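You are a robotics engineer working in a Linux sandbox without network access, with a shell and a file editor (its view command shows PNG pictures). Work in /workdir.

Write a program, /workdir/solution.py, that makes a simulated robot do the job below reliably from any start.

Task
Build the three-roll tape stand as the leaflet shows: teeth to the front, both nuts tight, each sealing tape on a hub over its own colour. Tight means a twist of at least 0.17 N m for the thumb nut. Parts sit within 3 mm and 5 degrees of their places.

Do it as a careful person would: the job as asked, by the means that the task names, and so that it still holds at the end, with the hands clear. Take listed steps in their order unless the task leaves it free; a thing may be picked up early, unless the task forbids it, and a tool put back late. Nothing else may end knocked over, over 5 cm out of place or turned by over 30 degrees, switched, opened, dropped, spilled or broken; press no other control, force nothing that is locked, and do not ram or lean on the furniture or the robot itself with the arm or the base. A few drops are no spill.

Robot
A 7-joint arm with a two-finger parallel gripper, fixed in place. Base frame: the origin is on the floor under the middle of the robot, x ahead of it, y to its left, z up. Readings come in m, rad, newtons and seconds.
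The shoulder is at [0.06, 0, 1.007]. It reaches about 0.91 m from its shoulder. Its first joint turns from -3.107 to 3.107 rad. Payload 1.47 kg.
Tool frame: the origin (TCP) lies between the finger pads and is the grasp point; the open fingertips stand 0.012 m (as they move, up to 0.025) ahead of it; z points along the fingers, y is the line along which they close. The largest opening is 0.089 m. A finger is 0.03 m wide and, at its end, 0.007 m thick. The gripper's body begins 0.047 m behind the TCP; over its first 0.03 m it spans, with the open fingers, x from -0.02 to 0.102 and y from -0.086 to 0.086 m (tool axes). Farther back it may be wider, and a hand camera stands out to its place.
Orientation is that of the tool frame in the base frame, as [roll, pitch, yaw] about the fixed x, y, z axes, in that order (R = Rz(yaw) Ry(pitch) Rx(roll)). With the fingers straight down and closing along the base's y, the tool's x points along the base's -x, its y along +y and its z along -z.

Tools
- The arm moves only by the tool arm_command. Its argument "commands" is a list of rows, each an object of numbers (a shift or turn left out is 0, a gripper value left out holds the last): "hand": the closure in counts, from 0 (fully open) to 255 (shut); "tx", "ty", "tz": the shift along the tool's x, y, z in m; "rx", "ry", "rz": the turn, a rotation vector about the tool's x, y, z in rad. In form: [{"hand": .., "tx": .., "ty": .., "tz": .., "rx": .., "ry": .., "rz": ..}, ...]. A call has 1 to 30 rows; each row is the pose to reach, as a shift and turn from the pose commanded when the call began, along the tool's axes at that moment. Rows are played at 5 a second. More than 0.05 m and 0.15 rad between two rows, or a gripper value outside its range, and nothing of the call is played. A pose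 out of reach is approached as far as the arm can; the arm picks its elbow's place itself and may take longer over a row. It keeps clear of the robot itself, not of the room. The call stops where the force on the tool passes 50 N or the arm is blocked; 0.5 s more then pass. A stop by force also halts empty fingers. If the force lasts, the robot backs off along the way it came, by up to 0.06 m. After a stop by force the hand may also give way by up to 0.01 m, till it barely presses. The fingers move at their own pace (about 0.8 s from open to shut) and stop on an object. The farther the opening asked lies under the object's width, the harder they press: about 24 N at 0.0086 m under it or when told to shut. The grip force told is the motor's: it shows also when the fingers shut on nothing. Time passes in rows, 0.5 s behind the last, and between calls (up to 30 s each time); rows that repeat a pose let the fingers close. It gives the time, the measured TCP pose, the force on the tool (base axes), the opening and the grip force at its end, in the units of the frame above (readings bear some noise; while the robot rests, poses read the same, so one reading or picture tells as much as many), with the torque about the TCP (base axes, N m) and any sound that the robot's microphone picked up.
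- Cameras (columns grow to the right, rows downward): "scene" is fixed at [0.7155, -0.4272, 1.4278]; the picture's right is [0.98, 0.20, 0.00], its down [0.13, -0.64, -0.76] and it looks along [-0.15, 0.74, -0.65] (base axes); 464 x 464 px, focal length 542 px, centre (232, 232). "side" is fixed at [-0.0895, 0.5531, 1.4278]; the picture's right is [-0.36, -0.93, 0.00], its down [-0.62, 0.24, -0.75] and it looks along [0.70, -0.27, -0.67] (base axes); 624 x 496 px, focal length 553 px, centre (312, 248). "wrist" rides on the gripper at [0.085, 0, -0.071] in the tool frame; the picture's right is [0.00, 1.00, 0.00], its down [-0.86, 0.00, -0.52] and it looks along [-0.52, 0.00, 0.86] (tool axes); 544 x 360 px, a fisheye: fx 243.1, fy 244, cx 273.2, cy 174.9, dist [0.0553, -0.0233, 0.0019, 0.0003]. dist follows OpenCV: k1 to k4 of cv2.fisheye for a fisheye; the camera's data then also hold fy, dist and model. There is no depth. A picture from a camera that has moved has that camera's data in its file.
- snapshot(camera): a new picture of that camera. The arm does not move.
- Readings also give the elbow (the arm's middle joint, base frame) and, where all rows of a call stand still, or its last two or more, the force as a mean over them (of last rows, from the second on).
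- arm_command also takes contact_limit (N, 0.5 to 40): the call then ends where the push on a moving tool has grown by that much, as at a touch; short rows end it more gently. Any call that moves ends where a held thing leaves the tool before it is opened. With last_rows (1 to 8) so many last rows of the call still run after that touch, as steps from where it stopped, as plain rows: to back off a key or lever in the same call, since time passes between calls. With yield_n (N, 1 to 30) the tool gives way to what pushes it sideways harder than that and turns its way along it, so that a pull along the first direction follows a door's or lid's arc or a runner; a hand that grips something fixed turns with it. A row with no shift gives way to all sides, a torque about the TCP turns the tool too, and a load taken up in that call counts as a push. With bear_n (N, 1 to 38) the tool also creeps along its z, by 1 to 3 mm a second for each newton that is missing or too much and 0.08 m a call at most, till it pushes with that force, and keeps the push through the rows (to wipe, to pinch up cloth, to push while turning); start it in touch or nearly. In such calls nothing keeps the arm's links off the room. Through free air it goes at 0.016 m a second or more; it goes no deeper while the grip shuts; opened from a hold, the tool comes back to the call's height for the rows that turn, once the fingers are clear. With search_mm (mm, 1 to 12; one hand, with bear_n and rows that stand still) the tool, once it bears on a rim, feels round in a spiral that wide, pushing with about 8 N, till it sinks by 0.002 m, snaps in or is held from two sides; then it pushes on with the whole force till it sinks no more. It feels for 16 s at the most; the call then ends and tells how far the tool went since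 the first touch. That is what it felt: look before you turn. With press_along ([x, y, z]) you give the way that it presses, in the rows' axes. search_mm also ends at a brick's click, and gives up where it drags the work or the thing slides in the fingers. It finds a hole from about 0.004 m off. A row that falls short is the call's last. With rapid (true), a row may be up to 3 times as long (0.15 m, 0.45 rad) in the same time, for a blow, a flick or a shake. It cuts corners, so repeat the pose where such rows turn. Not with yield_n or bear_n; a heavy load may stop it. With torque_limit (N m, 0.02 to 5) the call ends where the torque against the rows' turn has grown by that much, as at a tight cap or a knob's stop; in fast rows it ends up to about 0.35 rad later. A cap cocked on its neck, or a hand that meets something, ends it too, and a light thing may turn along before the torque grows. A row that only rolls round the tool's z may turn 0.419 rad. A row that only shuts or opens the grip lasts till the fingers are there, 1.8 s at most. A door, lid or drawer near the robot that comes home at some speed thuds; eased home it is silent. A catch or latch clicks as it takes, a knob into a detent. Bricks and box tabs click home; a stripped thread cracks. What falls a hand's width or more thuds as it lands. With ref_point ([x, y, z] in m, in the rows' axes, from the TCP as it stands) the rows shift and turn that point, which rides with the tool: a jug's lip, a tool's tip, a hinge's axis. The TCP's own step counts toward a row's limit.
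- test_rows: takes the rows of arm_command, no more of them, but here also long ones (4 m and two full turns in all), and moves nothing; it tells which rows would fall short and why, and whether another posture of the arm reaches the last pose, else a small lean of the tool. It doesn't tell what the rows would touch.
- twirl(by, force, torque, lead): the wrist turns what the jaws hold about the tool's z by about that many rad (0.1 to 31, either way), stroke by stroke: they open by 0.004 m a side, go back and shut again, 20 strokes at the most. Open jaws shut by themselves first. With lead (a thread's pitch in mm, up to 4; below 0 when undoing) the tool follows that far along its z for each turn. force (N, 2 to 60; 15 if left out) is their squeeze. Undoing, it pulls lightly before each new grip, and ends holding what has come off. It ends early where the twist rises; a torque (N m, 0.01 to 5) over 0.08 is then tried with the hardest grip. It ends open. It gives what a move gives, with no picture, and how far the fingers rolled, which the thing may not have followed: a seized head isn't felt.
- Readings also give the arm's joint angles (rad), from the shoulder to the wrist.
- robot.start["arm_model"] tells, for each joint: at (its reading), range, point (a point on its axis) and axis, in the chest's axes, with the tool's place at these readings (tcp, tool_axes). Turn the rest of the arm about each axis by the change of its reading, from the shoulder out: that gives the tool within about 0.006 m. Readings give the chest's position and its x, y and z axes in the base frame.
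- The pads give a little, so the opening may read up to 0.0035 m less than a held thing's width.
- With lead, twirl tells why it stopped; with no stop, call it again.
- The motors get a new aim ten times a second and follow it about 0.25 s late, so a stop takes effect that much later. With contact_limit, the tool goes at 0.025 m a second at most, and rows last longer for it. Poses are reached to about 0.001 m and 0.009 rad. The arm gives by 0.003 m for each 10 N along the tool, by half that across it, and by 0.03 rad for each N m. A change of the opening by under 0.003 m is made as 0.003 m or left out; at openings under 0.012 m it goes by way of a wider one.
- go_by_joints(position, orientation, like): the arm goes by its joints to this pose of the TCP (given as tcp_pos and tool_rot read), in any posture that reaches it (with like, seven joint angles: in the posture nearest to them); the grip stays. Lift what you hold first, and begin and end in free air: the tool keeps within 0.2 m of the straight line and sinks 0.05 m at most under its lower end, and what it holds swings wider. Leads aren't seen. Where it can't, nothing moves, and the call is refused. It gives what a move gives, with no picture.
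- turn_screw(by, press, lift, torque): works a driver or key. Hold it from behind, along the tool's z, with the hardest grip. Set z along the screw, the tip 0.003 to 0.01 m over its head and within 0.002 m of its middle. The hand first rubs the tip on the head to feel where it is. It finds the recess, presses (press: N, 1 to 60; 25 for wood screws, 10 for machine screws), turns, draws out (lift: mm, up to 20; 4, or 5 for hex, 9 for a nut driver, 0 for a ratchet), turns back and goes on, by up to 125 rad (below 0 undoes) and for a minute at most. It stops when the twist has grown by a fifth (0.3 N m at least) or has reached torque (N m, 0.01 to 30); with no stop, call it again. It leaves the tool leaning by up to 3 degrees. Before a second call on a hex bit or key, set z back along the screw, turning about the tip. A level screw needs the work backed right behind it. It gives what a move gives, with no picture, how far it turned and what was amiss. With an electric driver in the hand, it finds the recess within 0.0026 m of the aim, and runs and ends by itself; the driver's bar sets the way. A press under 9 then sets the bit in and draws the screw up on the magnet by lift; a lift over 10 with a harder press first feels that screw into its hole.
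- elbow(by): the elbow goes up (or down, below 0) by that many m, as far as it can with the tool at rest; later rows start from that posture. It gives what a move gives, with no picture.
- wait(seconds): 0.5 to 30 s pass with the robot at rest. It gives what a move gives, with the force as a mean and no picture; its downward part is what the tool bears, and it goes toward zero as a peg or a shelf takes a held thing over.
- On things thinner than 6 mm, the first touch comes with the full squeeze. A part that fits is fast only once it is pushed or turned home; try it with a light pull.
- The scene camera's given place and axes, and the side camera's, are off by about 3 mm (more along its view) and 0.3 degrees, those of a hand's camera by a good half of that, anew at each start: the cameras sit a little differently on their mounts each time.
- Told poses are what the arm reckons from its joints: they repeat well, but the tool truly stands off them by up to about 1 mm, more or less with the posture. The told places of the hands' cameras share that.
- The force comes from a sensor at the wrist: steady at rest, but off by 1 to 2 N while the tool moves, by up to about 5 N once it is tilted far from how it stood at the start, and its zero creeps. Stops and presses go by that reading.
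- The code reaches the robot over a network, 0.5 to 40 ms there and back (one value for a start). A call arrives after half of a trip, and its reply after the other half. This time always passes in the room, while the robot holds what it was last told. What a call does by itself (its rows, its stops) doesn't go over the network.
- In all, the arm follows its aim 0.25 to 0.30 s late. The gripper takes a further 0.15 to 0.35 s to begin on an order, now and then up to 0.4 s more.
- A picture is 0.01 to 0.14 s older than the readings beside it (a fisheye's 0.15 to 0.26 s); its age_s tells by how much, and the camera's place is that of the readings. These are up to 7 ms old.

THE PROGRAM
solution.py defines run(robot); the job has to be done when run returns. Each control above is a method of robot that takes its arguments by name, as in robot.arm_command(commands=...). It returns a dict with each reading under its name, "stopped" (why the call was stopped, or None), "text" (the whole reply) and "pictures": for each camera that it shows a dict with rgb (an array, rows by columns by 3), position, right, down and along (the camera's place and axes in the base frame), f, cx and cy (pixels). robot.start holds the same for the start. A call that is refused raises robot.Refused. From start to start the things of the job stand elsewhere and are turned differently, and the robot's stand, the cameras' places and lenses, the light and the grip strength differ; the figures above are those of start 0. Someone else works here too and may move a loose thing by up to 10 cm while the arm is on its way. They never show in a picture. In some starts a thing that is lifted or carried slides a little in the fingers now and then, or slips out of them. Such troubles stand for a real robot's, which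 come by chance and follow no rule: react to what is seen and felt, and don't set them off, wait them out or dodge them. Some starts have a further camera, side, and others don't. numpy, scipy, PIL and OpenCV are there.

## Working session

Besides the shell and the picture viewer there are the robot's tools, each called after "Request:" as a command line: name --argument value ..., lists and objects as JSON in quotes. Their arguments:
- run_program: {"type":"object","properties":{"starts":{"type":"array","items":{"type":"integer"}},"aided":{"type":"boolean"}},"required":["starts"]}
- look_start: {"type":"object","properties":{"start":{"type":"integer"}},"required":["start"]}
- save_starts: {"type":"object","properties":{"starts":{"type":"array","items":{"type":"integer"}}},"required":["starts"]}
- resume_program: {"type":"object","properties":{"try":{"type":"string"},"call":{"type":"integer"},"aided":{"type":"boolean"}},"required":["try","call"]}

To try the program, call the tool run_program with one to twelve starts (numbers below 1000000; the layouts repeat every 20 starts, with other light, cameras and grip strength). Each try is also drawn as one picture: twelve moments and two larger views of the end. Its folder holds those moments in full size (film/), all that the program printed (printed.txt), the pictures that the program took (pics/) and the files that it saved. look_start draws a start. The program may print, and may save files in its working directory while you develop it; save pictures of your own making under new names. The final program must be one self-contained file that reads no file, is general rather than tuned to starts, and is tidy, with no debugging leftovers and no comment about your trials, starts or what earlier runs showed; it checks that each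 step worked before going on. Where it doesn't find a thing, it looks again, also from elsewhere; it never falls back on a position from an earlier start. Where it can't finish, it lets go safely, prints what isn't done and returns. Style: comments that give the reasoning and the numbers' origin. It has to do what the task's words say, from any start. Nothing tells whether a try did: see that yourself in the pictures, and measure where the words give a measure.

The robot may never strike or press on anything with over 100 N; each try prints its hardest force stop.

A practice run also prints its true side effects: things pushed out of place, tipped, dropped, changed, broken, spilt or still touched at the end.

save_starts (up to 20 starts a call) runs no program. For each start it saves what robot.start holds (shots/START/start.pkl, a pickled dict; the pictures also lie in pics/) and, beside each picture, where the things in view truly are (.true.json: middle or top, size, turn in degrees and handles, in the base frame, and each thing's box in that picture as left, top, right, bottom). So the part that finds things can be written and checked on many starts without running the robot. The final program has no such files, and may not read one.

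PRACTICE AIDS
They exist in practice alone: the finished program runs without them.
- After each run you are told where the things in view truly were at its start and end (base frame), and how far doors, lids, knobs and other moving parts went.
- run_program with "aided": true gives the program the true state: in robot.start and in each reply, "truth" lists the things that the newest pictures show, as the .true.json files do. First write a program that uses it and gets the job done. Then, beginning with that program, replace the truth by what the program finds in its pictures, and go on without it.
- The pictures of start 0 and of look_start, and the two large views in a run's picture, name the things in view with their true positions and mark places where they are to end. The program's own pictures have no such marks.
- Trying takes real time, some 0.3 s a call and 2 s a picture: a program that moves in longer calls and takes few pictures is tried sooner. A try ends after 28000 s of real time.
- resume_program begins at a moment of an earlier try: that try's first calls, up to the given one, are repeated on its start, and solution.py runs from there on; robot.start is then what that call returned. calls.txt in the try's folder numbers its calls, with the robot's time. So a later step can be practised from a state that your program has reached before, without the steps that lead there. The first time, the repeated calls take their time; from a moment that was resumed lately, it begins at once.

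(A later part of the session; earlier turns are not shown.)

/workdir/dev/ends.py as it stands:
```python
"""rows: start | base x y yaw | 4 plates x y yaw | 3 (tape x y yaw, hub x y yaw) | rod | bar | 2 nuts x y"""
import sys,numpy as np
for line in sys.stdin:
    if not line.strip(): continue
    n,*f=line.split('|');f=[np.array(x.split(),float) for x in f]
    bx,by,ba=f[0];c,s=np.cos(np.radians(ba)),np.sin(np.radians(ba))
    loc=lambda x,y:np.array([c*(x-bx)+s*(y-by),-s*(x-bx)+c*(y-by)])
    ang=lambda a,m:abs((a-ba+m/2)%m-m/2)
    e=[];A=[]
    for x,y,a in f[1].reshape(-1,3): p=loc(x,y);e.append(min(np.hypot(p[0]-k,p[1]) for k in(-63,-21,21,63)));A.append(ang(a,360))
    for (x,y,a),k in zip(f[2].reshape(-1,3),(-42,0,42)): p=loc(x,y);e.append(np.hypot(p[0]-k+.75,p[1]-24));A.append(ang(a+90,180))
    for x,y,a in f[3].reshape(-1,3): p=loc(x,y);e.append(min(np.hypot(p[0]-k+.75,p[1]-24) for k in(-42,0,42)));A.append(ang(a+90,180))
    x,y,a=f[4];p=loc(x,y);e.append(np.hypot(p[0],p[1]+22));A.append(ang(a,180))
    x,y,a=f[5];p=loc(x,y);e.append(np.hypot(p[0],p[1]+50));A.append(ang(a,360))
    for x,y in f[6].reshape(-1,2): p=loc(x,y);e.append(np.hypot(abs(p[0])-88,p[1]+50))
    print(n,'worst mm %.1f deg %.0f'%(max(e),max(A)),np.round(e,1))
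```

Request:
run_program --starts '[30000,30021,30042,30063,30084,30105,30126,30147,30168,30189,30210,30231]' --aided false

```text
start 30000: the program ran to its end; ended at 1252 s after 718 calls; force stops 0; side effects: none; picture: runs/048_start30000/film.png
truly, at the start (base frame, m): tape stand base middle [0.628, 0.269, 0.769], turned 118.0 degrees; cheek plate middle [0.418, 0.555, 0.764], turned -36.0 degrees; cheek plate middle [0.447, 0.534, 0.764], turned -36.0 degrees; cheek plate middle [0.476, 0.513, 0.764], turned 144.0 degrees; cheek plate middle [0.505, 0.492, 0.764], turned -36.0 degrees; sealing tape middle [0.778, 0.061, 0.767], turned -51.0 degrees; roll hub middle [0.661, 0.062, 0.756], turned -51.0 degrees; sealing tape middle [0.847, 0.118, 0.767], turned -51.0 degrees; roll hub middle [0.731, 0.119, 0.756], turned -51.0 degrees; sealing tape middle [0.708, 0.004, 0.767], turned -51.0 degrees; roll hub middle [0.801, 0.176, 0.756], turned -51.0 degrees; guide rod middle [0.352, 0.419, 0.75], turned -39.0 degrees; tear bar middle [0.321, 0.38, 0.754], turned -39.0 degrees; thumb nut middle [0.419, 0.197, 0.737], turned -133.0 degrees; thumb nut middle [0.599, 0.084, 0.737], turned -1.0 degrees; bar holder middle [0.335, 0.397, 0.74], turned -39.0 degrees
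truly, at the end (base frame, m): tape stand base middle [0.628, 0.269, 0.769], turned 118.0 degrees; cheek plate middle [0.658, 0.214, 0.772], turned 118.0 degrees; cheek plate middle [0.638, 0.251, 0.772], turned 118.0 degrees; cheek plate middle [0.619, 0.288, 0.772], turned 119.0 degrees; cheek plate middle [0.599, 0.325, 0.772], turned 118.0 degrees; sealing tape middle [0.627, 0.221, 0.789], turned 29.0 degrees; roll hub middle [0.588, 0.295, 0.79], turned 29.0 degrees; sealing tape middle [0.608, 0.257, 0.789], turned 28.0 degrees; roll hub middle [0.627, 0.221, 0.79], turned -151.0 degrees; sealing tape middle [0.588, 0.294, 0.789], turned 29.0 degrees; roll hub middle [0.607, 0.258, 0.79], turned 28.0 degrees; guide rod middle [0.647, 0.28, 0.782], turned -62.0 degrees; tear bar middle [0.673, 0.293, 0.796], turned 118.0 degrees; thumb nut middle [0.631, 0.37, 0.803], turned 14.0 degrees; thumb nut middle [0.714, 0.216, 0.803], turned 72.0 degrees; tape stand leaflet middle [0.804, 0.465, 0.863], turned -47.0 degrees
The tape stand is built.

start 30021: the program ran to its end; ended at 1234 s after 713 calls; force stops 0; side effects: none; picture: runs/048_start30021/film.png
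truly, at the start (base frame, m): tape stand base middle [0.532, 0.342, 0.769], turned 149.0 degrees; cheek plate middle [0.345, 0.602, 0.764], turned -53.0 degrees; cheek plate middle [0.366, 0.573, 0.764], turned -53.0 degrees; cheek plate middle [0.388, 0.544, 0.764], turned 127.0 degrees; cheek plate middle [0.409, 0.515, 0.764], turned -53.0 degrees; sealing tape middle [0.686, 0.123, 0.767], turned -48.0 degrees; roll hub middle [0.57, 0.119, 0.756], turned -48.0 degrees; sealing tape middle [0.753, 0.183, 0.767], turned -48.0 degrees; roll hub middle [0.637, 0.179, 0.756], turned -48.0 degrees; sealing tape middle [0.619, 0.064, 0.767], turned -48.0 degrees; roll hub middle [0.704, 0.239, 0.756], turned -48.0 degrees; guide rod middle [0.253, 0.454, 0.75], turned -41.0 degrees; tear bar middle [0.221, 0.417, 0.754], turned -41.0 degrees; thumb nut middle [0.439, 0.243, 0.737], turned 179.0 degrees; thumb nut middle [0.374, 0.211, 0.737], turned -76.0 degrees; bar holder middle [0.235, 0.433, 0.74], turned -41.0 degrees
truly, at the end (base frame, m): tape stand base middle [0.532, 0.342, 0.769], turned 149.0 degrees; cheek plate middle [0.586, 0.31, 0.772], turned 149.0 degrees; cheek plate middle [0.55, 0.331, 0.772], turned 149.0 degrees; cheek plate middle [0.514, 0.353, 0.772], turned 149.0 degrees; cheek plate middle [0.478, 0.374, 0.772], turned 149.0 degrees; sealing tape middle [0.556, 0.299, 0.789], turned 59.0 degrees; roll hub middle [0.485, 0.343, 0.79], turned 59.0 degrees; sealing tape middle [0.52, 0.321, 0.789], turned 59.0 degrees; roll hub middle [0.556, 0.299, 0.79], turned 59.0 degrees; sealing tape middle [0.485, 0.343, 0.789], turned 59.0 degrees; roll hub middle [0.52, 0.321, 0.79], turned 58.0 degrees; guide rod middle [0.544, 0.36, 0.782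], turned -31.0 degrees; tear bar middle [0.558, 0.384, 0.796], turned 149.0 degrees; thumb nut middle [0.633, 0.339, 0.803], turned 177.0 degrees; thumb nut middle [0.482, 0.43, 0.803], turned 122.0 degrees; tape stand leaflet middle [0.72, 0.529, 0.863], turned -38.0 degrees
The tape stand is built.

start 30042: the program ran to its end; ended at 1281 s after 752 calls; force stops 0; side effects: none; picture: runs/048_start30042/film.png
truly, at the start (base frame, m): tape stand base middle [0.578, 0.342, 0.769], turned -42.0 degrees; cheek plate middle [0.369, 0.579, 0.764], turned -49.0 degrees; cheek plate middle [0.393, 0.552, 0.764], turned -49.0 degrees; cheek plate middle [0.416, 0.524, 0.764], turned 131.0 degrees; cheek plate middle [0.44, 0.497, 0.764], turned -49.0 degrees; sealing tape middle [0.727, 0.146, 0.767], turned -38.0 degrees; roll hub middle [0.614, 0.12, 0.756], turned -38.0 degrees; sealing tape middle [0.782, 0.217, 0.767], turned -38.0 degrees; roll hub middle [0.669, 0.191, 0.756], turned -38.0 degrees; sealing tape middle [0.672, 0.074, 0.767], turned -38.0 degrees; roll hub middle [0.724, 0.262, 0.756], turned -38.0 degrees; guide rod middle [0.319, 0.384, 0.75], turned -47.0 degrees; tear bar middle [0.282, 0.35, 0.754], turned -47.0 degrees; thumb nut middle [0.513, 0.25, 0.737], turned 52.0 degrees; thumb nut middle [0.468, 0.227, 0.737], turned -58.0 degrees; bar holder middle [0.299, 0.365, 0.74], turned -47.0 degrees
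truly, at the end (base frame, m): tape stand base middle [0.556, 0.38, 0.769], turned -50.0 degrees; cheek plate middle [0.515, 0.428, 0.772], turned -50.0 degrees; cheek plate middle [0.542, 0.395, 0.772], turned -50.0 degrees; cheek plate middle [0.569, 0.364, 0.772], turned -50.0 degrees; cheek plate middle [0.596, 0.331, 0.772], turned -50.0 degrees; sealing tape middle [0.547, 0.427, 0.789], turned 39.0 degrees; roll hub middle [0.601, 0.364, 0.79], turned 40.0 degrees; sealing tape middle [0.574, 0.395, 0.789], turned -140.0 degrees; roll hub middle [0.548, 0.426, 0.79], turned 39.0 degrees; sealing tape middle [0.601, 0.364, 0.789], turned -140.0 degrees; roll hub middle [0.574, 0.395, 0.79], turned -140.0 degrees; guide rod middle [0.539, 0.365, 0.782], turned 130.0 degrees; tear bar middle [0.517, 0.347, 0.796], turned -50.0 degrees; thumb nut middle [0.461, 0.415, 0.803], turned -136.0 degrees; thumb nut middle [0.574, 0.28, 0.803], turned -108.0 degrees; tape stand leaflet middle [0.688, 0.586, 0.863], turned -38.0 degrees
The tape stand is built.

start 30063: the program ran to its end; ended at 1187 s after 691 calls; force stops 0; side effects: none; picture: runs/048_start30063/film.png
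truly, at the start (base frame, m): tape stand base middle [0.504, -0.159, 0.769], turned -15.0 degrees; cheek plate middle [0.531, 0.169, 0.764], turned -89.0 degrees; cheek plate middle [0.532, 0.133, 0.764], turned -89.0 degrees; cheek plate middle [0.533, 0.097, 0.764], turned 91.0 degrees; cheek plate middle [0.534, 0.061, 0.764], turned -89.0 degrees; sealing tape middle [0.43, -0.429, 0.767], turned -86.0 degrees; roll hub middle [0.335, -0.361, 0.756], turned -86.0 degrees; sealing tape middle [0.52, -0.424, 0.767], turned -86.0 degrees; roll hub middle [0.425, -0.355, 0.756], turned -86.0 degrees; sealing tape middle [0.34, -0.435, 0.767], turned -86.0 degrees; roll hub middle [0.515, -0.35, 0.756], turned -86.0 degrees; guide rod middle [0.35, 0.114, 0.75], turned -91.0 degrees; tear bar middle [0.3, 0.114, 0.754], turned -91.0 degrees; thumb nut middle [0.327, -0.151, 0.737], turned -135.0 degrees; thumb nut middle [0.297, -0.201, 0.737], turned -124.0 degrees; roll holder middle [0.428, -0.401, 0.742], turned -86.0 degrees
truly, at the end (base frame, m): tape stand base middle [0.504, -0.159, 0.769], turned -16.0 degrees; cheek plate middle [0.443, -0.142, 0.772], turned -16.0 degrees; cheek plate middle [0.484, -0.153, 0.772], turned -16.0 degrees; cheek plate middle [0.524, -0.165, 0.772], turned -16.0 degrees; cheek plate middle [0.565, -0.177, 0.772], turned -16.0 degrees; sealing tape middle [0.47, -0.125, 0.789], turned 74.0 degrees; roll hub middle [0.551, -0.148, 0.79], turned -107.0 degrees; sealing tape middle [0.51, -0.135, 0.789], turned -106.0 degrees; roll hub middle [0.47, -0.125, 0.79], turned 75.0 degrees; sealing tape middle [0.551, -0.148, 0.789], turned 74.0 degrees; roll hub middle [0.511, -0.136, 0.79], turned -106.0 degrees; guide rod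 middle [0.498, -0.18, 0.782], turned -16.0 degrees; tear bar middle [0.491, -0.208, 0.796], turned -16.0 degrees; thumb nut middle [0.405, -0.183, 0.803], turned 134.0 degrees; thumb nut middle [0.575, -0.231, 0.803], turned -112.0 degrees; tape stand leaflet middle [0.785, -0.098, 0.863], turned -84.0 degrees
truly, parts that move: teal mailer right inner wall turns from 90 (shut) to 0 (open) degrees: 0 at the start, 0 to 0 on the way, 0 at the end
The tape stand is built.

start 30084: the program ran to its end; ended at 1241 s after 725 calls; force stops 0; side effects: none; picture: runs/048_start30084/film.png
truly, at the start (base frame, m): tape stand base middle [0.554, 0.472, 0.769], turned -123.0 degrees; cheek plate middle [0.335, 0.681, 0.764], turned -37.0 degrees; cheek plate middle [0.363, 0.659, 0.764], turned -37.0 degrees; cheek plate middle [0.392, 0.638, 0.764], turned 143.0 degrees; cheek plate middle [0.421, 0.616, 0.764], turned -37.0 degrees; sealing tape middle [0.722, 0.182, 0.767], turned -42.0 degrees; roll hub middle [0.606, 0.165, 0.756], turned -42.0 degrees; sealing tape middle [0.782, 0.249, 0.767], turned -42.0 degrees; roll hub middle [0.667, 0.232, 0.756], turned -42.0 degrees; sealing tape middle [0.661, 0.115, 0.767], turned -42.0 degrees; roll hub middle [0.727, 0.299, 0.756], turned -42.0 degrees; guide rod middle [0.294, 0.532, 0.75], turned -50.0 degrees; tear bar middle [0.256, 0.501, 0.754], turned -50.0 degrees; thumb nut middle [0.404, 0.376, 0.737], turned 77.0 degrees; thumb nut middle [0.616, 0.35, 0.737], turned -32.0 degrees
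truly, at the end (base frame, m): tape stand base middle [0.518, 0.396, 0.769], turned -108.0 degrees; cheek plate middle [0.537, 0.456, 0.772], turned -108.0 degrees; cheek plate middle [0.524, 0.416, 0.772], turned -108.0 degrees; cheek plate middle [0.512, 0.376, 0.772], turned -108.0 degrees; cheek plate middle [0.498, 0.336, 0.772], turned -108.0 degrees; sealing tape middle [0.554, 0.429, 0.789], turned -18.0 degrees; roll hub middle [0.528, 0.349, 0.79], turned -18.0 degrees; sealing tape middle [0.541, 0.389, 0.789], turned 163.0 degrees; roll hub middle [0.553, 0.427, 0.79], turned 163.0 degrees; sealing tape middle [0.527, 0.349, 0.789], turned 163.0 degrees; roll hub middle [0.541, 0.388, 0.79], turned -17.0 degrees; guide rod middle [0.496, 0.402, 0.782], turned 72.0 degrees; tear bar middle [0.47, 0.411, 0.796], turned -108.0 degrees; thumb nut middle [0.497, 0.495, 0.803], turned -57.0 degrees; thumb nut middle [0.443, 0.328, 0.803], turned -93.0 degrees; roll holder middle [0.701, 0.201, 0.742], turned -42.0 degrees
The tape stand is built.

start 30105: the program ran to its end; ended at 1273 s after 731 calls; force stops 0; side effects: none; picture: runs/048_start30105/film.png
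truly, at the start (base frame, m): tape stand base middle [0.553, 0.303, 0.769], turned 8.0 degrees; cheek plate middle [0.348, 0.529, 0.764], turned -35.0 degrees; cheek plate middle [0.378, 0.508, 0.764], turned -35.0 degrees; cheek plate middle [0.407, 0.487, 0.764], turned 145.0 degrees; cheek plate middle [0.436, 0.467, 0.764], turned -35.0 degrees; sealing tape middle [0.777, 0.089, 0.767], turned -43.0 degrees; roll hub middle [0.661, 0.074, 0.756], turned -43.0 degrees; sealing tape middle [0.838, 0.155, 0.767], turned -43.0 degrees; roll hub middle [0.722, 0.14, 0.756], turned -43.0 degrees; sealing tape middle [0.715, 0.024, 0.767], turned -43.0 degrees; roll hub middle [0.784, 0.206, 0.756], turned -43.0 degrees; guide rod middle [0.277, 0.39, 0.75], turned -59.0 degrees; tear bar middle [0.235, 0.365, 0.754], turned -59.0 degrees; thumb nut middle [0.406, 0.183, 0.737], turned 135.0 degrees; thumb nut middle [0.476, 0.109, 0.737], turned 93.0 degrees; cheek holder middle [0.392, 0.498, 0.737], turned -35.0 degrees
truly, at the end (base frame, m): tape stand base middle [0.535, 0.299, 0.769], turned -27.0 degrees; cheek plate middle [0.479, 0.328, 0.772], turned -27.0 degrees; cheek plate middle [0.517, 0.309, 0.772], turned -28.0 degrees; cheek plate middle [0.554, 0.289, 0.772], turned -27.0 degrees; cheek plate middle [0.591, 0.27, 0.772], turned -27.0 degrees; sealing tape middle [0.509, 0.34, 0.789], turned 62.0 degrees; roll hub middle [0.583, 0.301, 0.79], turned 62.0 degrees; sealing tape middle [0.546, 0.321, 0.789], turned -117.0 degrees; roll hub middle [0.508, 0.34, 0.79], turned 63.0 degrees; sealing tape middle [0.583, 0.301, 0.789], turned -117.0 degrees; roll hub middle [0.546, 0.321, 0.79], turned -118.0 degrees; guide rod middle [0.525, 0.279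, 0.782], turned -28.0 degrees; tear bar middle [0.512, 0.254, 0.796], turned -27.0 degrees; thumb nut middle [0.59, 0.214, 0.803], turned -140.0 degrees; thumb nut middle [0.434, 0.295, 0.803], turned 126.0 degrees; cheek holder middle [0.392, 0.498, 0.737], turned -35.0 degrees
Trying again: the arm was stopped: stopped in row 3: the held thing left the tool; the commanded pose is now the measured one
The tape stand is built.

start 30126: the program ran to its end; ended at 1182 s after 670 calls; force stops 0; side effects: none; picture: runs/048_start30126/film.png
truly, at the start (base frame, m): tape stand base middle [0.519, 0.275, 0.769], turned -41.0 degrees; cheek plate middle [0.355, 0.523, 0.764], turned -48.0 degrees; cheek plate middle [0.379, 0.496, 0.764], turned -48.0 degrees; cheek plate middle [0.403, 0.469, 0.764], turned 132.0 degrees; cheek plate middle [0.427, 0.443, 0.764], turned -48.0 degrees; sealing tape middle [0.647, 0.043, 0.767], turned -44.0 degrees; roll hub middle [0.531, 0.029, 0.756], turned -44.0 degrees; sealing tape middle [0.709, 0.109, 0.767], turned -44.0 degrees; roll hub middle [0.593, 0.094, 0.756], turned -44.0 degrees; sealing tape middle [0.585, -0.022, 0.767], turned -44.0 degrees; roll hub middle [0.655, 0.16, 0.756], turned -44.0 degrees; guide rod middle [0.261, 0.36, 0.75], turned -73.0 degrees; tear bar middle [0.214, 0.345, 0.754], turned -73.0 degrees; thumb nut middle [0.332, 0.231, 0.737], turned -29.0 degrees; thumb nut middle [0.446, 0.166, 0.737], turned 9.0 degrees; roll holder middle [0.626, 0.063, 0.742], turned -44.0 degrees
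truly, at the end (base frame, m): tape stand base middle [0.518, 0.275, 0.769], turned -41.0 degrees; cheek plate middle [0.471, 0.316, 0.772], turned -41.0 degrees; cheek plate middle [0.503, 0.289, 0.772], turned -41.0 degrees; cheek plate middle [0.535, 0.262, 0.772], turned -41.0 degrees; cheek plate middle [0.567, 0.234, 0.772], turned -41.0 degrees; sealing tape middle [0.503, 0.321, 0.789], turned 49.0 degrees; roll hub middle [0.566, 0.267, 0.79], turned 49.0 degrees; sealing tape middle [0.533, 0.295, 0.789], turned -131.0 degrees; roll hub middle [0.503, 0.321, 0.79], turned 50.0 degrees; sealing tape middle [0.566, 0.267, 0.789], turned 49.0 degrees; roll hub middle [0.535, 0.293, 0.79], turned -131.0 degrees; guide rod middle [0.506, 0.258, 0.782], turned -41.0 degrees; tear bar middle [0.486, 0.237, 0.796], turned -40.0 degrees; thumb nut middle [0.553, 0.18, 0.803], turned -64.0 degrees; thumb nut middle [0.419, 0.295, 0.803], turned 101.0 degrees; roll holder middle [0.626, 0.063, 0.742], turned -44.0 degrees
The tape stand is built.

start 30147: the program ran to its end; ended at 1498 s after 822 calls; force stops 0; side effects: none; picture: runs/048_start30147/film.png
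truly, at the start (base frame, m): tape stand base middle [0.562, 0.301, 0.769], turned 132.0 degrees; cheek plate middle [0.362, 0.558, 0.764], turned -56.0 degrees; cheek plate middle [0.382, 0.528, 0.764], turned -56.0 degrees; cheek plate middle [0.403, 0.498, 0.764], turned 124.0 degrees; cheek plate middle [0.423, 0.469, 0.764], turned -56.0 degrees; sealing tape middle [0.7, 0.08, 0.767], turned -45.0 degrees; roll hub middle [0.584, 0.069, 0.756], turned -45.0 degrees; sealing tape middle [0.764, 0.143, 0.767], turned -45.0 degrees; roll hub middle [0.648, 0.132, 0.756], turned -45.0 degrees; sealing tape middle [0.636, 0.016, 0.767], turned -45.0 degrees; roll hub middle [0.711, 0.196, 0.756], turned -45.0 degrees; guide rod middle [0.296, 0.398, 0.75], turned -46.0 degrees; tear bar middle [0.261, 0.364, 0.754], turned -46.0 degrees; thumb nut middle [0.462, 0.218, 0.737], turned -163.0 degrees; thumb nut middle [0.409, 0.166, 0.737], turned -14.0 degrees; bar holder middle [0.276, 0.379, 0.74], turned -46.0 degrees
truly, at the end (base frame, m): tape stand base middle [0.562, 0.301, 0.769], turned 132.0 degrees; cheek plate middle [0.604, 0.255, 0.772], turned 132.0 degrees; cheek plate middle [0.576, 0.286, 0.772], turned 132.0 degrees; cheek plate middle [0.547, 0.317, 0.772], turned 132.0 degrees; cheek plate middle [0.52, 0.348, 0.772], turned 132.0 degrees; sealing tape middle [0.573, 0.254, 0.789], turned -137.0 degrees; roll hub middle [0.516, 0.316, 0.79], turned -138.0 degrees; sealing tape middle [0.544, 0.285, 0.789], turned 42.0 degrees; roll hub middle [0.572, 0.255, 0.79], turned -137.0 degrees; sealing tape middle [0.516, 0.316, 0.789], turned 42.0 degrees; roll hub middle [0.544, 0.285, 0.79], turned -138.0 degrees; guide rod middle [0.578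, 0.316, 0.782], turned 132.0 degrees; tear bar middle [0.599, 0.335, 0.796], turned 132.0 degrees; thumb nut middle [0.658, 0.27, 0.803], turned 116.0 degrees; thumb nut middle [0.54, 0.4, 0.803], turned 19.0 degrees; tape stand leaflet middle [0.676, 0.507, 0.863], turned -44.0 degrees
Trying again: the arm was stopped on its way: the held thing left the tool; the commanded pose is now the measured one
Trying again: the arm was stopped: stopped in row 1: the held thing left the tool; the commanded pose is now the measured one
Trying again: the arm was stopped on its way: the held thing left the tool; the commanded pose is now the measured one
Trying again: the thumb nut is not where it was
The tape stand is built.

start 30168: the program ran to its end; ended at 1324 s after 770 calls; force stops 0; side effects: none; picture: runs/048_start30168/film.png
truly, at the start (base frame, m): tape stand base middle [0.693, 0.268, 0.769], turned 157.0 degrees; cheek plate middle [0.439, 0.504, 0.764], turned -49.0 degrees; cheek plate middle [0.463, 0.477, 0.764], turned -49.0 degrees; cheek plate middle [0.487, 0.45, 0.764], turned 131.0 degrees; cheek plate middle [0.51, 0.422, 0.764], turned -49.0 degrees; sealing tape middle [0.829, 0.03, 0.767], turned -52.0 degrees; roll hub middle [0.713, 0.033, 0.756], turned -52.0 degrees; sealing tape middle [0.9, 0.085, 0.767], turned -52.0 degrees; roll hub middle [0.784, 0.088, 0.756], turned -52.0 degrees; sealing tape middle [0.758, -0.025, 0.767], turned -52.0 degrees; roll hub middle [0.855, 0.143, 0.756], turned -52.0 degrees; guide rod middle [0.395, 0.353, 0.75], turned -50.0 degrees; tear bar middle [0.357, 0.321, 0.754], turned -50.0 degrees; thumb nut middle [0.5, 0.219, 0.737], turned -22.0 degrees; thumb nut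 middle [0.534, 0.179, 0.737], turned 141.0 degrees; bar holder middle [0.374, 0.335, 0.74], turned -50.0 degrees
truly, at the end (base frame, m): tape stand base middle [0.633, 0.235, 0.769], turned 118.0 degrees; cheek plate middle [0.664, 0.179, 0.772], turned 118.0 degrees; cheek plate middle [0.643, 0.216, 0.772], turned 118.0 degrees; cheek plate middle [0.623, 0.253, 0.772], turned 118.0 degrees; cheek plate middle [0.604, 0.291, 0.772], turned 119.0 degrees; sealing tape middle [0.633, 0.185, 0.789], turned 29.0 degrees; roll hub middle [0.592, 0.261, 0.79], turned 27.0 degrees; sealing tape middle [0.612, 0.224, 0.789], turned 29.0 degrees; roll hub middle [0.632, 0.187, 0.79], turned -150.0 degrees; sealing tape middle [0.593, 0.26, 0.789], turned 28.0 degrees; roll hub middle [0.612, 0.224, 0.79], turned 28.0 degrees; guide rod middle [0.653, 0.244, 0.782], turned -62.0 degrees; tear bar middle [0.678, 0.259, 0.796], turned 118.0 degrees; thumb nut middle [0.635, 0.336, 0.803], turned -55.0 degrees; thumb nut middle [0.719, 0.182, 0.803], turned 148.0 degrees; roll holder middle [0.812, 0.052, 0.742], turned -52.0 degrees
Trying again: the arm was stopped: stopped in row 4: the held thing left the tool; the commanded pose is now the measured one
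The tape stand is built.

start 30189: the program ran to its end; ended at 1297 s after 738 calls; force stops 0; side effects: none; picture: runs/048_start30189/film.png
truly, at the start (base frame, m): tape stand base middle [0.541, 0.394, 0.769], turned -114.0 degrees; cheek plate middle [0.354, 0.641, 0.764], turned -38.0 degrees; cheek plate middle [0.382, 0.618, 0.764], turned -38.0 degrees; cheek plate middle [0.41, 0.596, 0.764], turned 142.0 degrees; cheek plate middle [0.439, 0.574, 0.764], turned -38.0 degrees; sealing tape middle [0.727, 0.206, 0.767], turned -45.0 degrees; roll hub middle [0.611, 0.195, 0.756], turned -45.0 degrees; sealing tape middle [0.791, 0.27, 0.767], turned -45.0 degrees; roll hub middle [0.675, 0.259, 0.756], turned -45.0 degrees; sealing tape middle [0.663, 0.143, 0.767], turned -45.0 degrees; roll hub middle [0.738, 0.322, 0.756], turned -45.0 degrees; guide rod middle [0.236, 0.498, 0.75], turned -39.0 degrees; tear bar middle [0.205, 0.459, 0.754], turned -39.0 degrees; thumb nut middle [0.394, 0.279, 0.737], turned 119.0 degrees; thumb nut middle [0.46, 0.249, 0.737], turned -39.0 degrees
truly, at the end (base frame, m): tape stand base middle [0.541, 0.394, 0.769], turned -114.0 degrees; cheek plate middle [0.567, 0.451, 0.772], turned -114.0 degrees; cheek plate middle [0.55, 0.413, 0.772], turned -114.0 degrees; cheek plate middle [0.533, 0.374, 0.772], turned -114.0 degrees; cheek plate middle [0.516, 0.336, 0.772], turned -114.0 degrees; sealing tape middle [0.581, 0.422, 0.789], turned 157.0 degrees; roll hub middle [0.546, 0.346, 0.79], turned -24.0 degrees; sealing tape middle [0.564, 0.385, 0.789], turned 156.0 degrees; roll hub middle [0.581, 0.422, 0.79], turned 156.0 degrees; sealing tape middle [0.547, 0.347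, 0.789], turned 156.0 degrees; roll hub middle [0.563, 0.383, 0.79], turned 156.0 degrees; guide rod middle [0.521, 0.402, 0.782], turned -114.0 degrees; tear bar middle [0.496, 0.414, 0.796], turned -114.0 degrees; thumb nut middle [0.532, 0.494, 0.803], turned 111.0 degrees; thumb nut middle [0.459, 0.334, 0.803], turned -139.0 degrees; tape stand leaflet middle [0.753, 0.552, 0.863], turned -48.0 degrees
Trying again: the arm was stopped: stopped in row 5: the held thing left the tool; the commanded pose is now the measured one
The tape stand is built.

start 30210: the program ran to its end; ended at 1234 s after 694 calls; force stops 0; side effects: none; picture: runs/048_start30210/film.png
truly, at the start (base frame, m): tape stand base middle [0.428, 0.291, 0.769], turned -39.0 degrees; cheek plate middle [0.279, 0.528, 0.764], turned -41.0 degrees; cheek plate middle [0.306, 0.505, 0.764], turned -41.0 degrees; cheek plate middle [0.333, 0.481, 0.764], turned 139.0 degrees; cheek plate middle [0.361, 0.458, 0.764], turned -41.0 degrees; sealing tape middle [0.593, 0.078, 0.767], turned -39.0 degrees; roll hub middle [0.479, 0.056, 0.756], turned -39.0 degrees; sealing tape middle [0.65, 0.148, 0.767], turned -39.0 degrees; roll hub middle [0.536, 0.125, 0.756], turned -39.0 degrees; sealing tape middle [0.536, 0.009, 0.767], turned -39.0 degrees; roll hub middle [0.593, 0.195, 0.756], turned -39.0 degrees; guide rod middle [0.177, 0.428, 0.75], turned -32.0 degrees; tear bar middle [0.151, 0.386, 0.754], turned -32.0 degrees; thumb nut middle [0.343, 0.148, 0.737], turned 78.0 degrees; thumb nut middle [0.406, 0.152, 0.737], turned 149.0 degrees; roll holder middle [0.571, 0.096, 0.742], turned -39.0 degrees
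truly, at the end (base frame, m): tape stand base middle [0.428, 0.29, 0.769], turned -39.0 degrees; cheek plate middle [0.379, 0.33, 0.772], turned -39.0 degrees; cheek plate middle [0.412, 0.304, 0.772], turned -40.0 degrees; cheek plate middle [0.445, 0.277, 0.772], turned -40.0 degrees; cheek plate middle [0.477, 0.25, 0.772], turned -39.0 degrees; sealing tape middle [0.41, 0.336, 0.789], turned 51.0 degrees; roll hub middle [0.476, 0.281, 0.79], turned 50.0 degrees; sealing tape middle [0.443, 0.31, 0.789], turned -129.0 degrees; roll hub middle [0.411, 0.335, 0.79], turned 51.0 degrees; sealing tape middle [0.475, 0.282, 0.789], turned 51.0 degrees; roll hub middle [0.444, 0.309, 0.79], turned 51.0 degrees; guide rod middle [0.414, 0.273, 0.782], turned -40.0 degrees; tear bar middle [0.396, 0.252, 0.796], turned -40.0 degrees; thumb nut middle [0.328, 0.307, 0.803], turned -168.0 degrees; thumb nut middle [0.464, 0.196, 0.803], turned -151.0 degrees; cheek holder middle [0.32, 0.493, 0.737], turned -41.0 degrees
The tape stand is built.

start 30231: the program ran to its end; ended at 1196 s after 685 calls; force stops 0; side effects: none; picture: runs/048_start30231/film.png
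truly, at the start (base frame, m): tape stand base middle [0.509, -0.191, 0.769], turned 128.0 degrees; cheek plate middle [0.567, 0.099, 0.764], turned -104.0 degrees; cheek plate middle [0.558, 0.064, 0.764], turned -104.0 degrees; cheek plate middle [0.549, 0.029, 0.764], turned 76.0 degrees; cheek plate middle [0.54, -0.005, 0.764], turned -104.0 degrees; sealing tape middle [0.47, -0.441, 0.767], turned -93.0 degrees; roll hub middle [0.384, -0.362, 0.756], turned -93.0 degrees; sealing tape middle [0.56, -0.446, 0.767], turned -93.0 degrees; roll hub middle [0.474, -0.367, 0.756], turned -93.0 degrees; sealing tape middle [0.38, -0.436, 0.767], turned -93.0 degrees; roll hub middle [0.564, -0.372, 0.756], turned -93.0 degrees; guide rod middle [0.35, 0.094, 0.75], turned -86.0 degrees; tear bar middle [0.301, 0.091, 0.754], turned -86.0 degrees; thumb nut middle [0.309, -0.06, 0.737], turned 130.0 degrees; thumb nut middle [0.353, -0.171, 0.737], turned -21.0 degrees; bar holder middle [0.323, 0.092, 0.74], turned -86.0 degrees
truly, at the end (base frame, m): tape stand base middle [0.509, -0.191, 0.769], turned 128.0 degrees; cheek plate middle [0.548, -0.24, 0.772], turned 129.0 degrees; cheek plate middle [0.522, -0.207, 0.772], turned 128.0 degrees; cheek plate middle [0.495, -0.175, 0.772], turned 128.0 degrees; cheek plate middle [0.47, -0.142, 0.772], turned 128.0 degrees; sealing tape middle [0.516, -0.239, 0.789], turned 39.0 degrees; roll hub middle [0.464, -0.174, 0.79], turned -143.0 degrees; sealing tape middle [0.49, -0.206, 0.789], turned 38.0 degrees; roll hub middle [0.516, -0.239, 0.79], turned 38.0 degrees; sealing tape middle [0.464, -0.174, 0.789], turned 38.0 degrees; roll hub middle [0.489, -0.206, 0.79], turned 39.0 degrees; guide rod middle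 [0.526, -0.177, 0.782], turned -52.0 degrees; tear bar middle [0.548, -0.16, 0.796], turned 129.0 degrees; thumb nut middle [0.493, -0.091, 0.803], turned 124.0 degrees; thumb nut middle [0.603, -0.229, 0.803], turned -104.0 degrees; roll holder middle [0.471, -0.413, 0.742], turned -93.0 degrees
truly, parts that move: teal mailer right inner wall turns from 90 (shut) to 0 (open) degrees: 0 at the start, 0 to 0 on the way, 0 at the end
The tape stand is built.
```

```bash
cd /workdir && python dev/ends.py <<'EOF'
30000|628 269 118|658 214 118 638 251 118 619 288 119 599 325 118|627 221 29 608 257 28 588 294 29|588 295 29 627 221 -151 607 258 28|647 280 -62|673 293 118|631 370 714 216
30021|532 342 149|586 310 149 550 331 149 514 353 149 478 374 149|556 299 59 520 321 59 485 343 59|485 343 59 556 299 59 520 321 58|544 360 -31|558 384 149|633 339 482 430
30042|556 380 -50|515 428 -50 542 395 -50 569 364 -50 596 331 -50|547 427 39 574 395 -140 601 364 -140|601 364 40 548 426 39 574 395 -140|539 365 130|517 347 -50|461 415 574 280
30063|504 -159 -16|443 -142 -16 484 -153 -16 524 -165 -16 565 -177 -16|470 -125 74 510 -135 -106 551 -148 74|551 -148 -107 470 -125 75 511 -136 -106|498 -180 -16|491 -208 -16|405 -183 575 -231
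30084|518 396 -108|537 456 -108 524 416 -108 512 376 -108 498 336 -108|554 429 -18 541 389 163 527 349 163|528 349 -18 553 427 163 541 388 -17|496 402 72|470 411 -108|497 495 443 328
30105|535 299 -27|479 328 -27 517 309 -28 554 289 -27 591 270 -27|509 340 62 546 321 -117 583 301 -117|583 301 62 508 340 63 546 321 -118|525 279 -28|512 254 -27|590 214 434 295
30126|518 275 -41|471 316 -41 503 289 -41 535 262 -41 567 234 -41|503 321 49 533 295 -131 566 267 49|566 267 49 503 321 50 535 293 -131|506 258 -41|486 237 -40|553 180 419 295
30147|562 301 132|604 255 132 576 286 132 547 317 132 520 348 132|573 254 -137 544 285 42 516 316 42|516 316 -138 572 255 -137 544 285 -138|578 316 132|599 335 132|658 270 540 400
30168|633 235 118|664 179 118 643 216 118 623 253 118 604 291 119|633 185 29 612 224 29 593 260 28|592 261 27 632 187 -150 612 224 28|653 244 -62|678 259 118|635 336 719 182
30189|541 394 -114|567 451 -114 550 413 -114 533 374 -114 516 336 -114|581 422 157 564 385 156 547 347 156|546 346 -24 581 422 156 563 383 156|521 402 -114|496 414 -114|532 494 459 334
30210|428 290 -39|379 330 -39 412 304 -40 445 277 -40 477 250 -39|410 336 51 443 310 -129 475 282 51|476 281 50 411 335 51 444 309 51|414 273 -40|396 252 -40|328 307 464 196
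30231|509 -191 128|548 -240 129 522 -207 128 495 -175 128 470 -142 128|516 -239 39 490 -206 38 464 -174 38|464 -174 -143 516 -239 38 489 -206 39|526 -177 -52|548 -160 129|493 -91 603 -229
EOF
cat runs/048_start30147/printed.txt; grep -n "left the tool" -B3 runs/048_start30147/calls.txt | cut -c1-200 | head -30; head -3 runs/048_start30147/calls.txt | cut -c1-300
```

```text
30000 worst mm 1.3 deg 1 [0.8 0.6 1.  0.7 1.  0.8 0.6 1.  1.  0.9 0.8 1.  0.2 1.3]
30021 worst mm 1.1 deg 1 [0.4 0.2 0.2 0.4 0.5 0.3 0.8 0.8 0.5 0.3 1.1 0.9 0.6 0.4]
30042 worst mm 2.4 deg 1 [0.6 1.2 0.5 0.9 1.2 1.  0.2 0.2 2.4 1.  0.9 1.1 0.3 0.5]
30063 worst mm 1.2 deg 1 [0.6 0.3 0.3 0.8 1.  0.7 1.  1.  1.  1.1 0.2 1.2 0.7 0.4]
30084 worst mm 2.5 deg 1 [0.5 0.5 0.5 0.5 0.2 0.3 1.1 0.4 2.5 1.3 1.3 0.6 0.7 0.4]
30105 worst mm 1.2 deg 1 [0.4 0.9 0.5 0.4 1.2 0.8 0.7 0.7 0.3 0.8 0.4 0.5 0.9 0.6]
30126 worst mm 2.5 deg 1 [0.6 0.9 1.4 1.5 1.5 1.4 1.5 1.5 1.5 1.9 2.5 0.8 1.5 0.2]
30147 worst mm 2.0 deg 1 [0.8 0.6 1.  0.2 0.9 0.9 0.7 0.7 2.  0.9 0.4 0.6 0.9 0.3]
30168 worst mm 1.5 deg 2 [1.5 0.5 0.6 0.7 1.5 0.9 0.6 1.  1.  0.9 1.4 1.  0.9 1.3]
30189 worst mm 1.9 deg 1 [0.7 0.5 1.  0.8 1.5 0.8 1.  0.6 1.5 1.9 1.  0.8 1.1 0.5]
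30210 worst mm 1.9 deg 1 [0.4 0.8 0.7 0.4 0.5 1.  0.7 1.9 1.2 1.5 0.2 1.  0.5 1. ]
30231 worst mm 1.6 deg 1 [0.7 0.6 1.2 0.7 0.6 0.7 1.  1.  0.6 1.6 0.6 0.5 1.2 0.7]
Trying again: the arm was stopped on its way: the held thing left the tool; the commanded pose is now the measured one
Trying again: the arm was stopped: stopped in row 1: the held thing left the tool; the commanded pose is now the measured one
Trying again: the arm was stopped on its way: the held thing left the tool; the commanded pose is now the measured one
Trying again: the thumb nut is not where it was
The tape stand is built.
1 1.9 s go_by_joints
2 3.7 s go_by_joints
3 6.1 s go_by_joints
```

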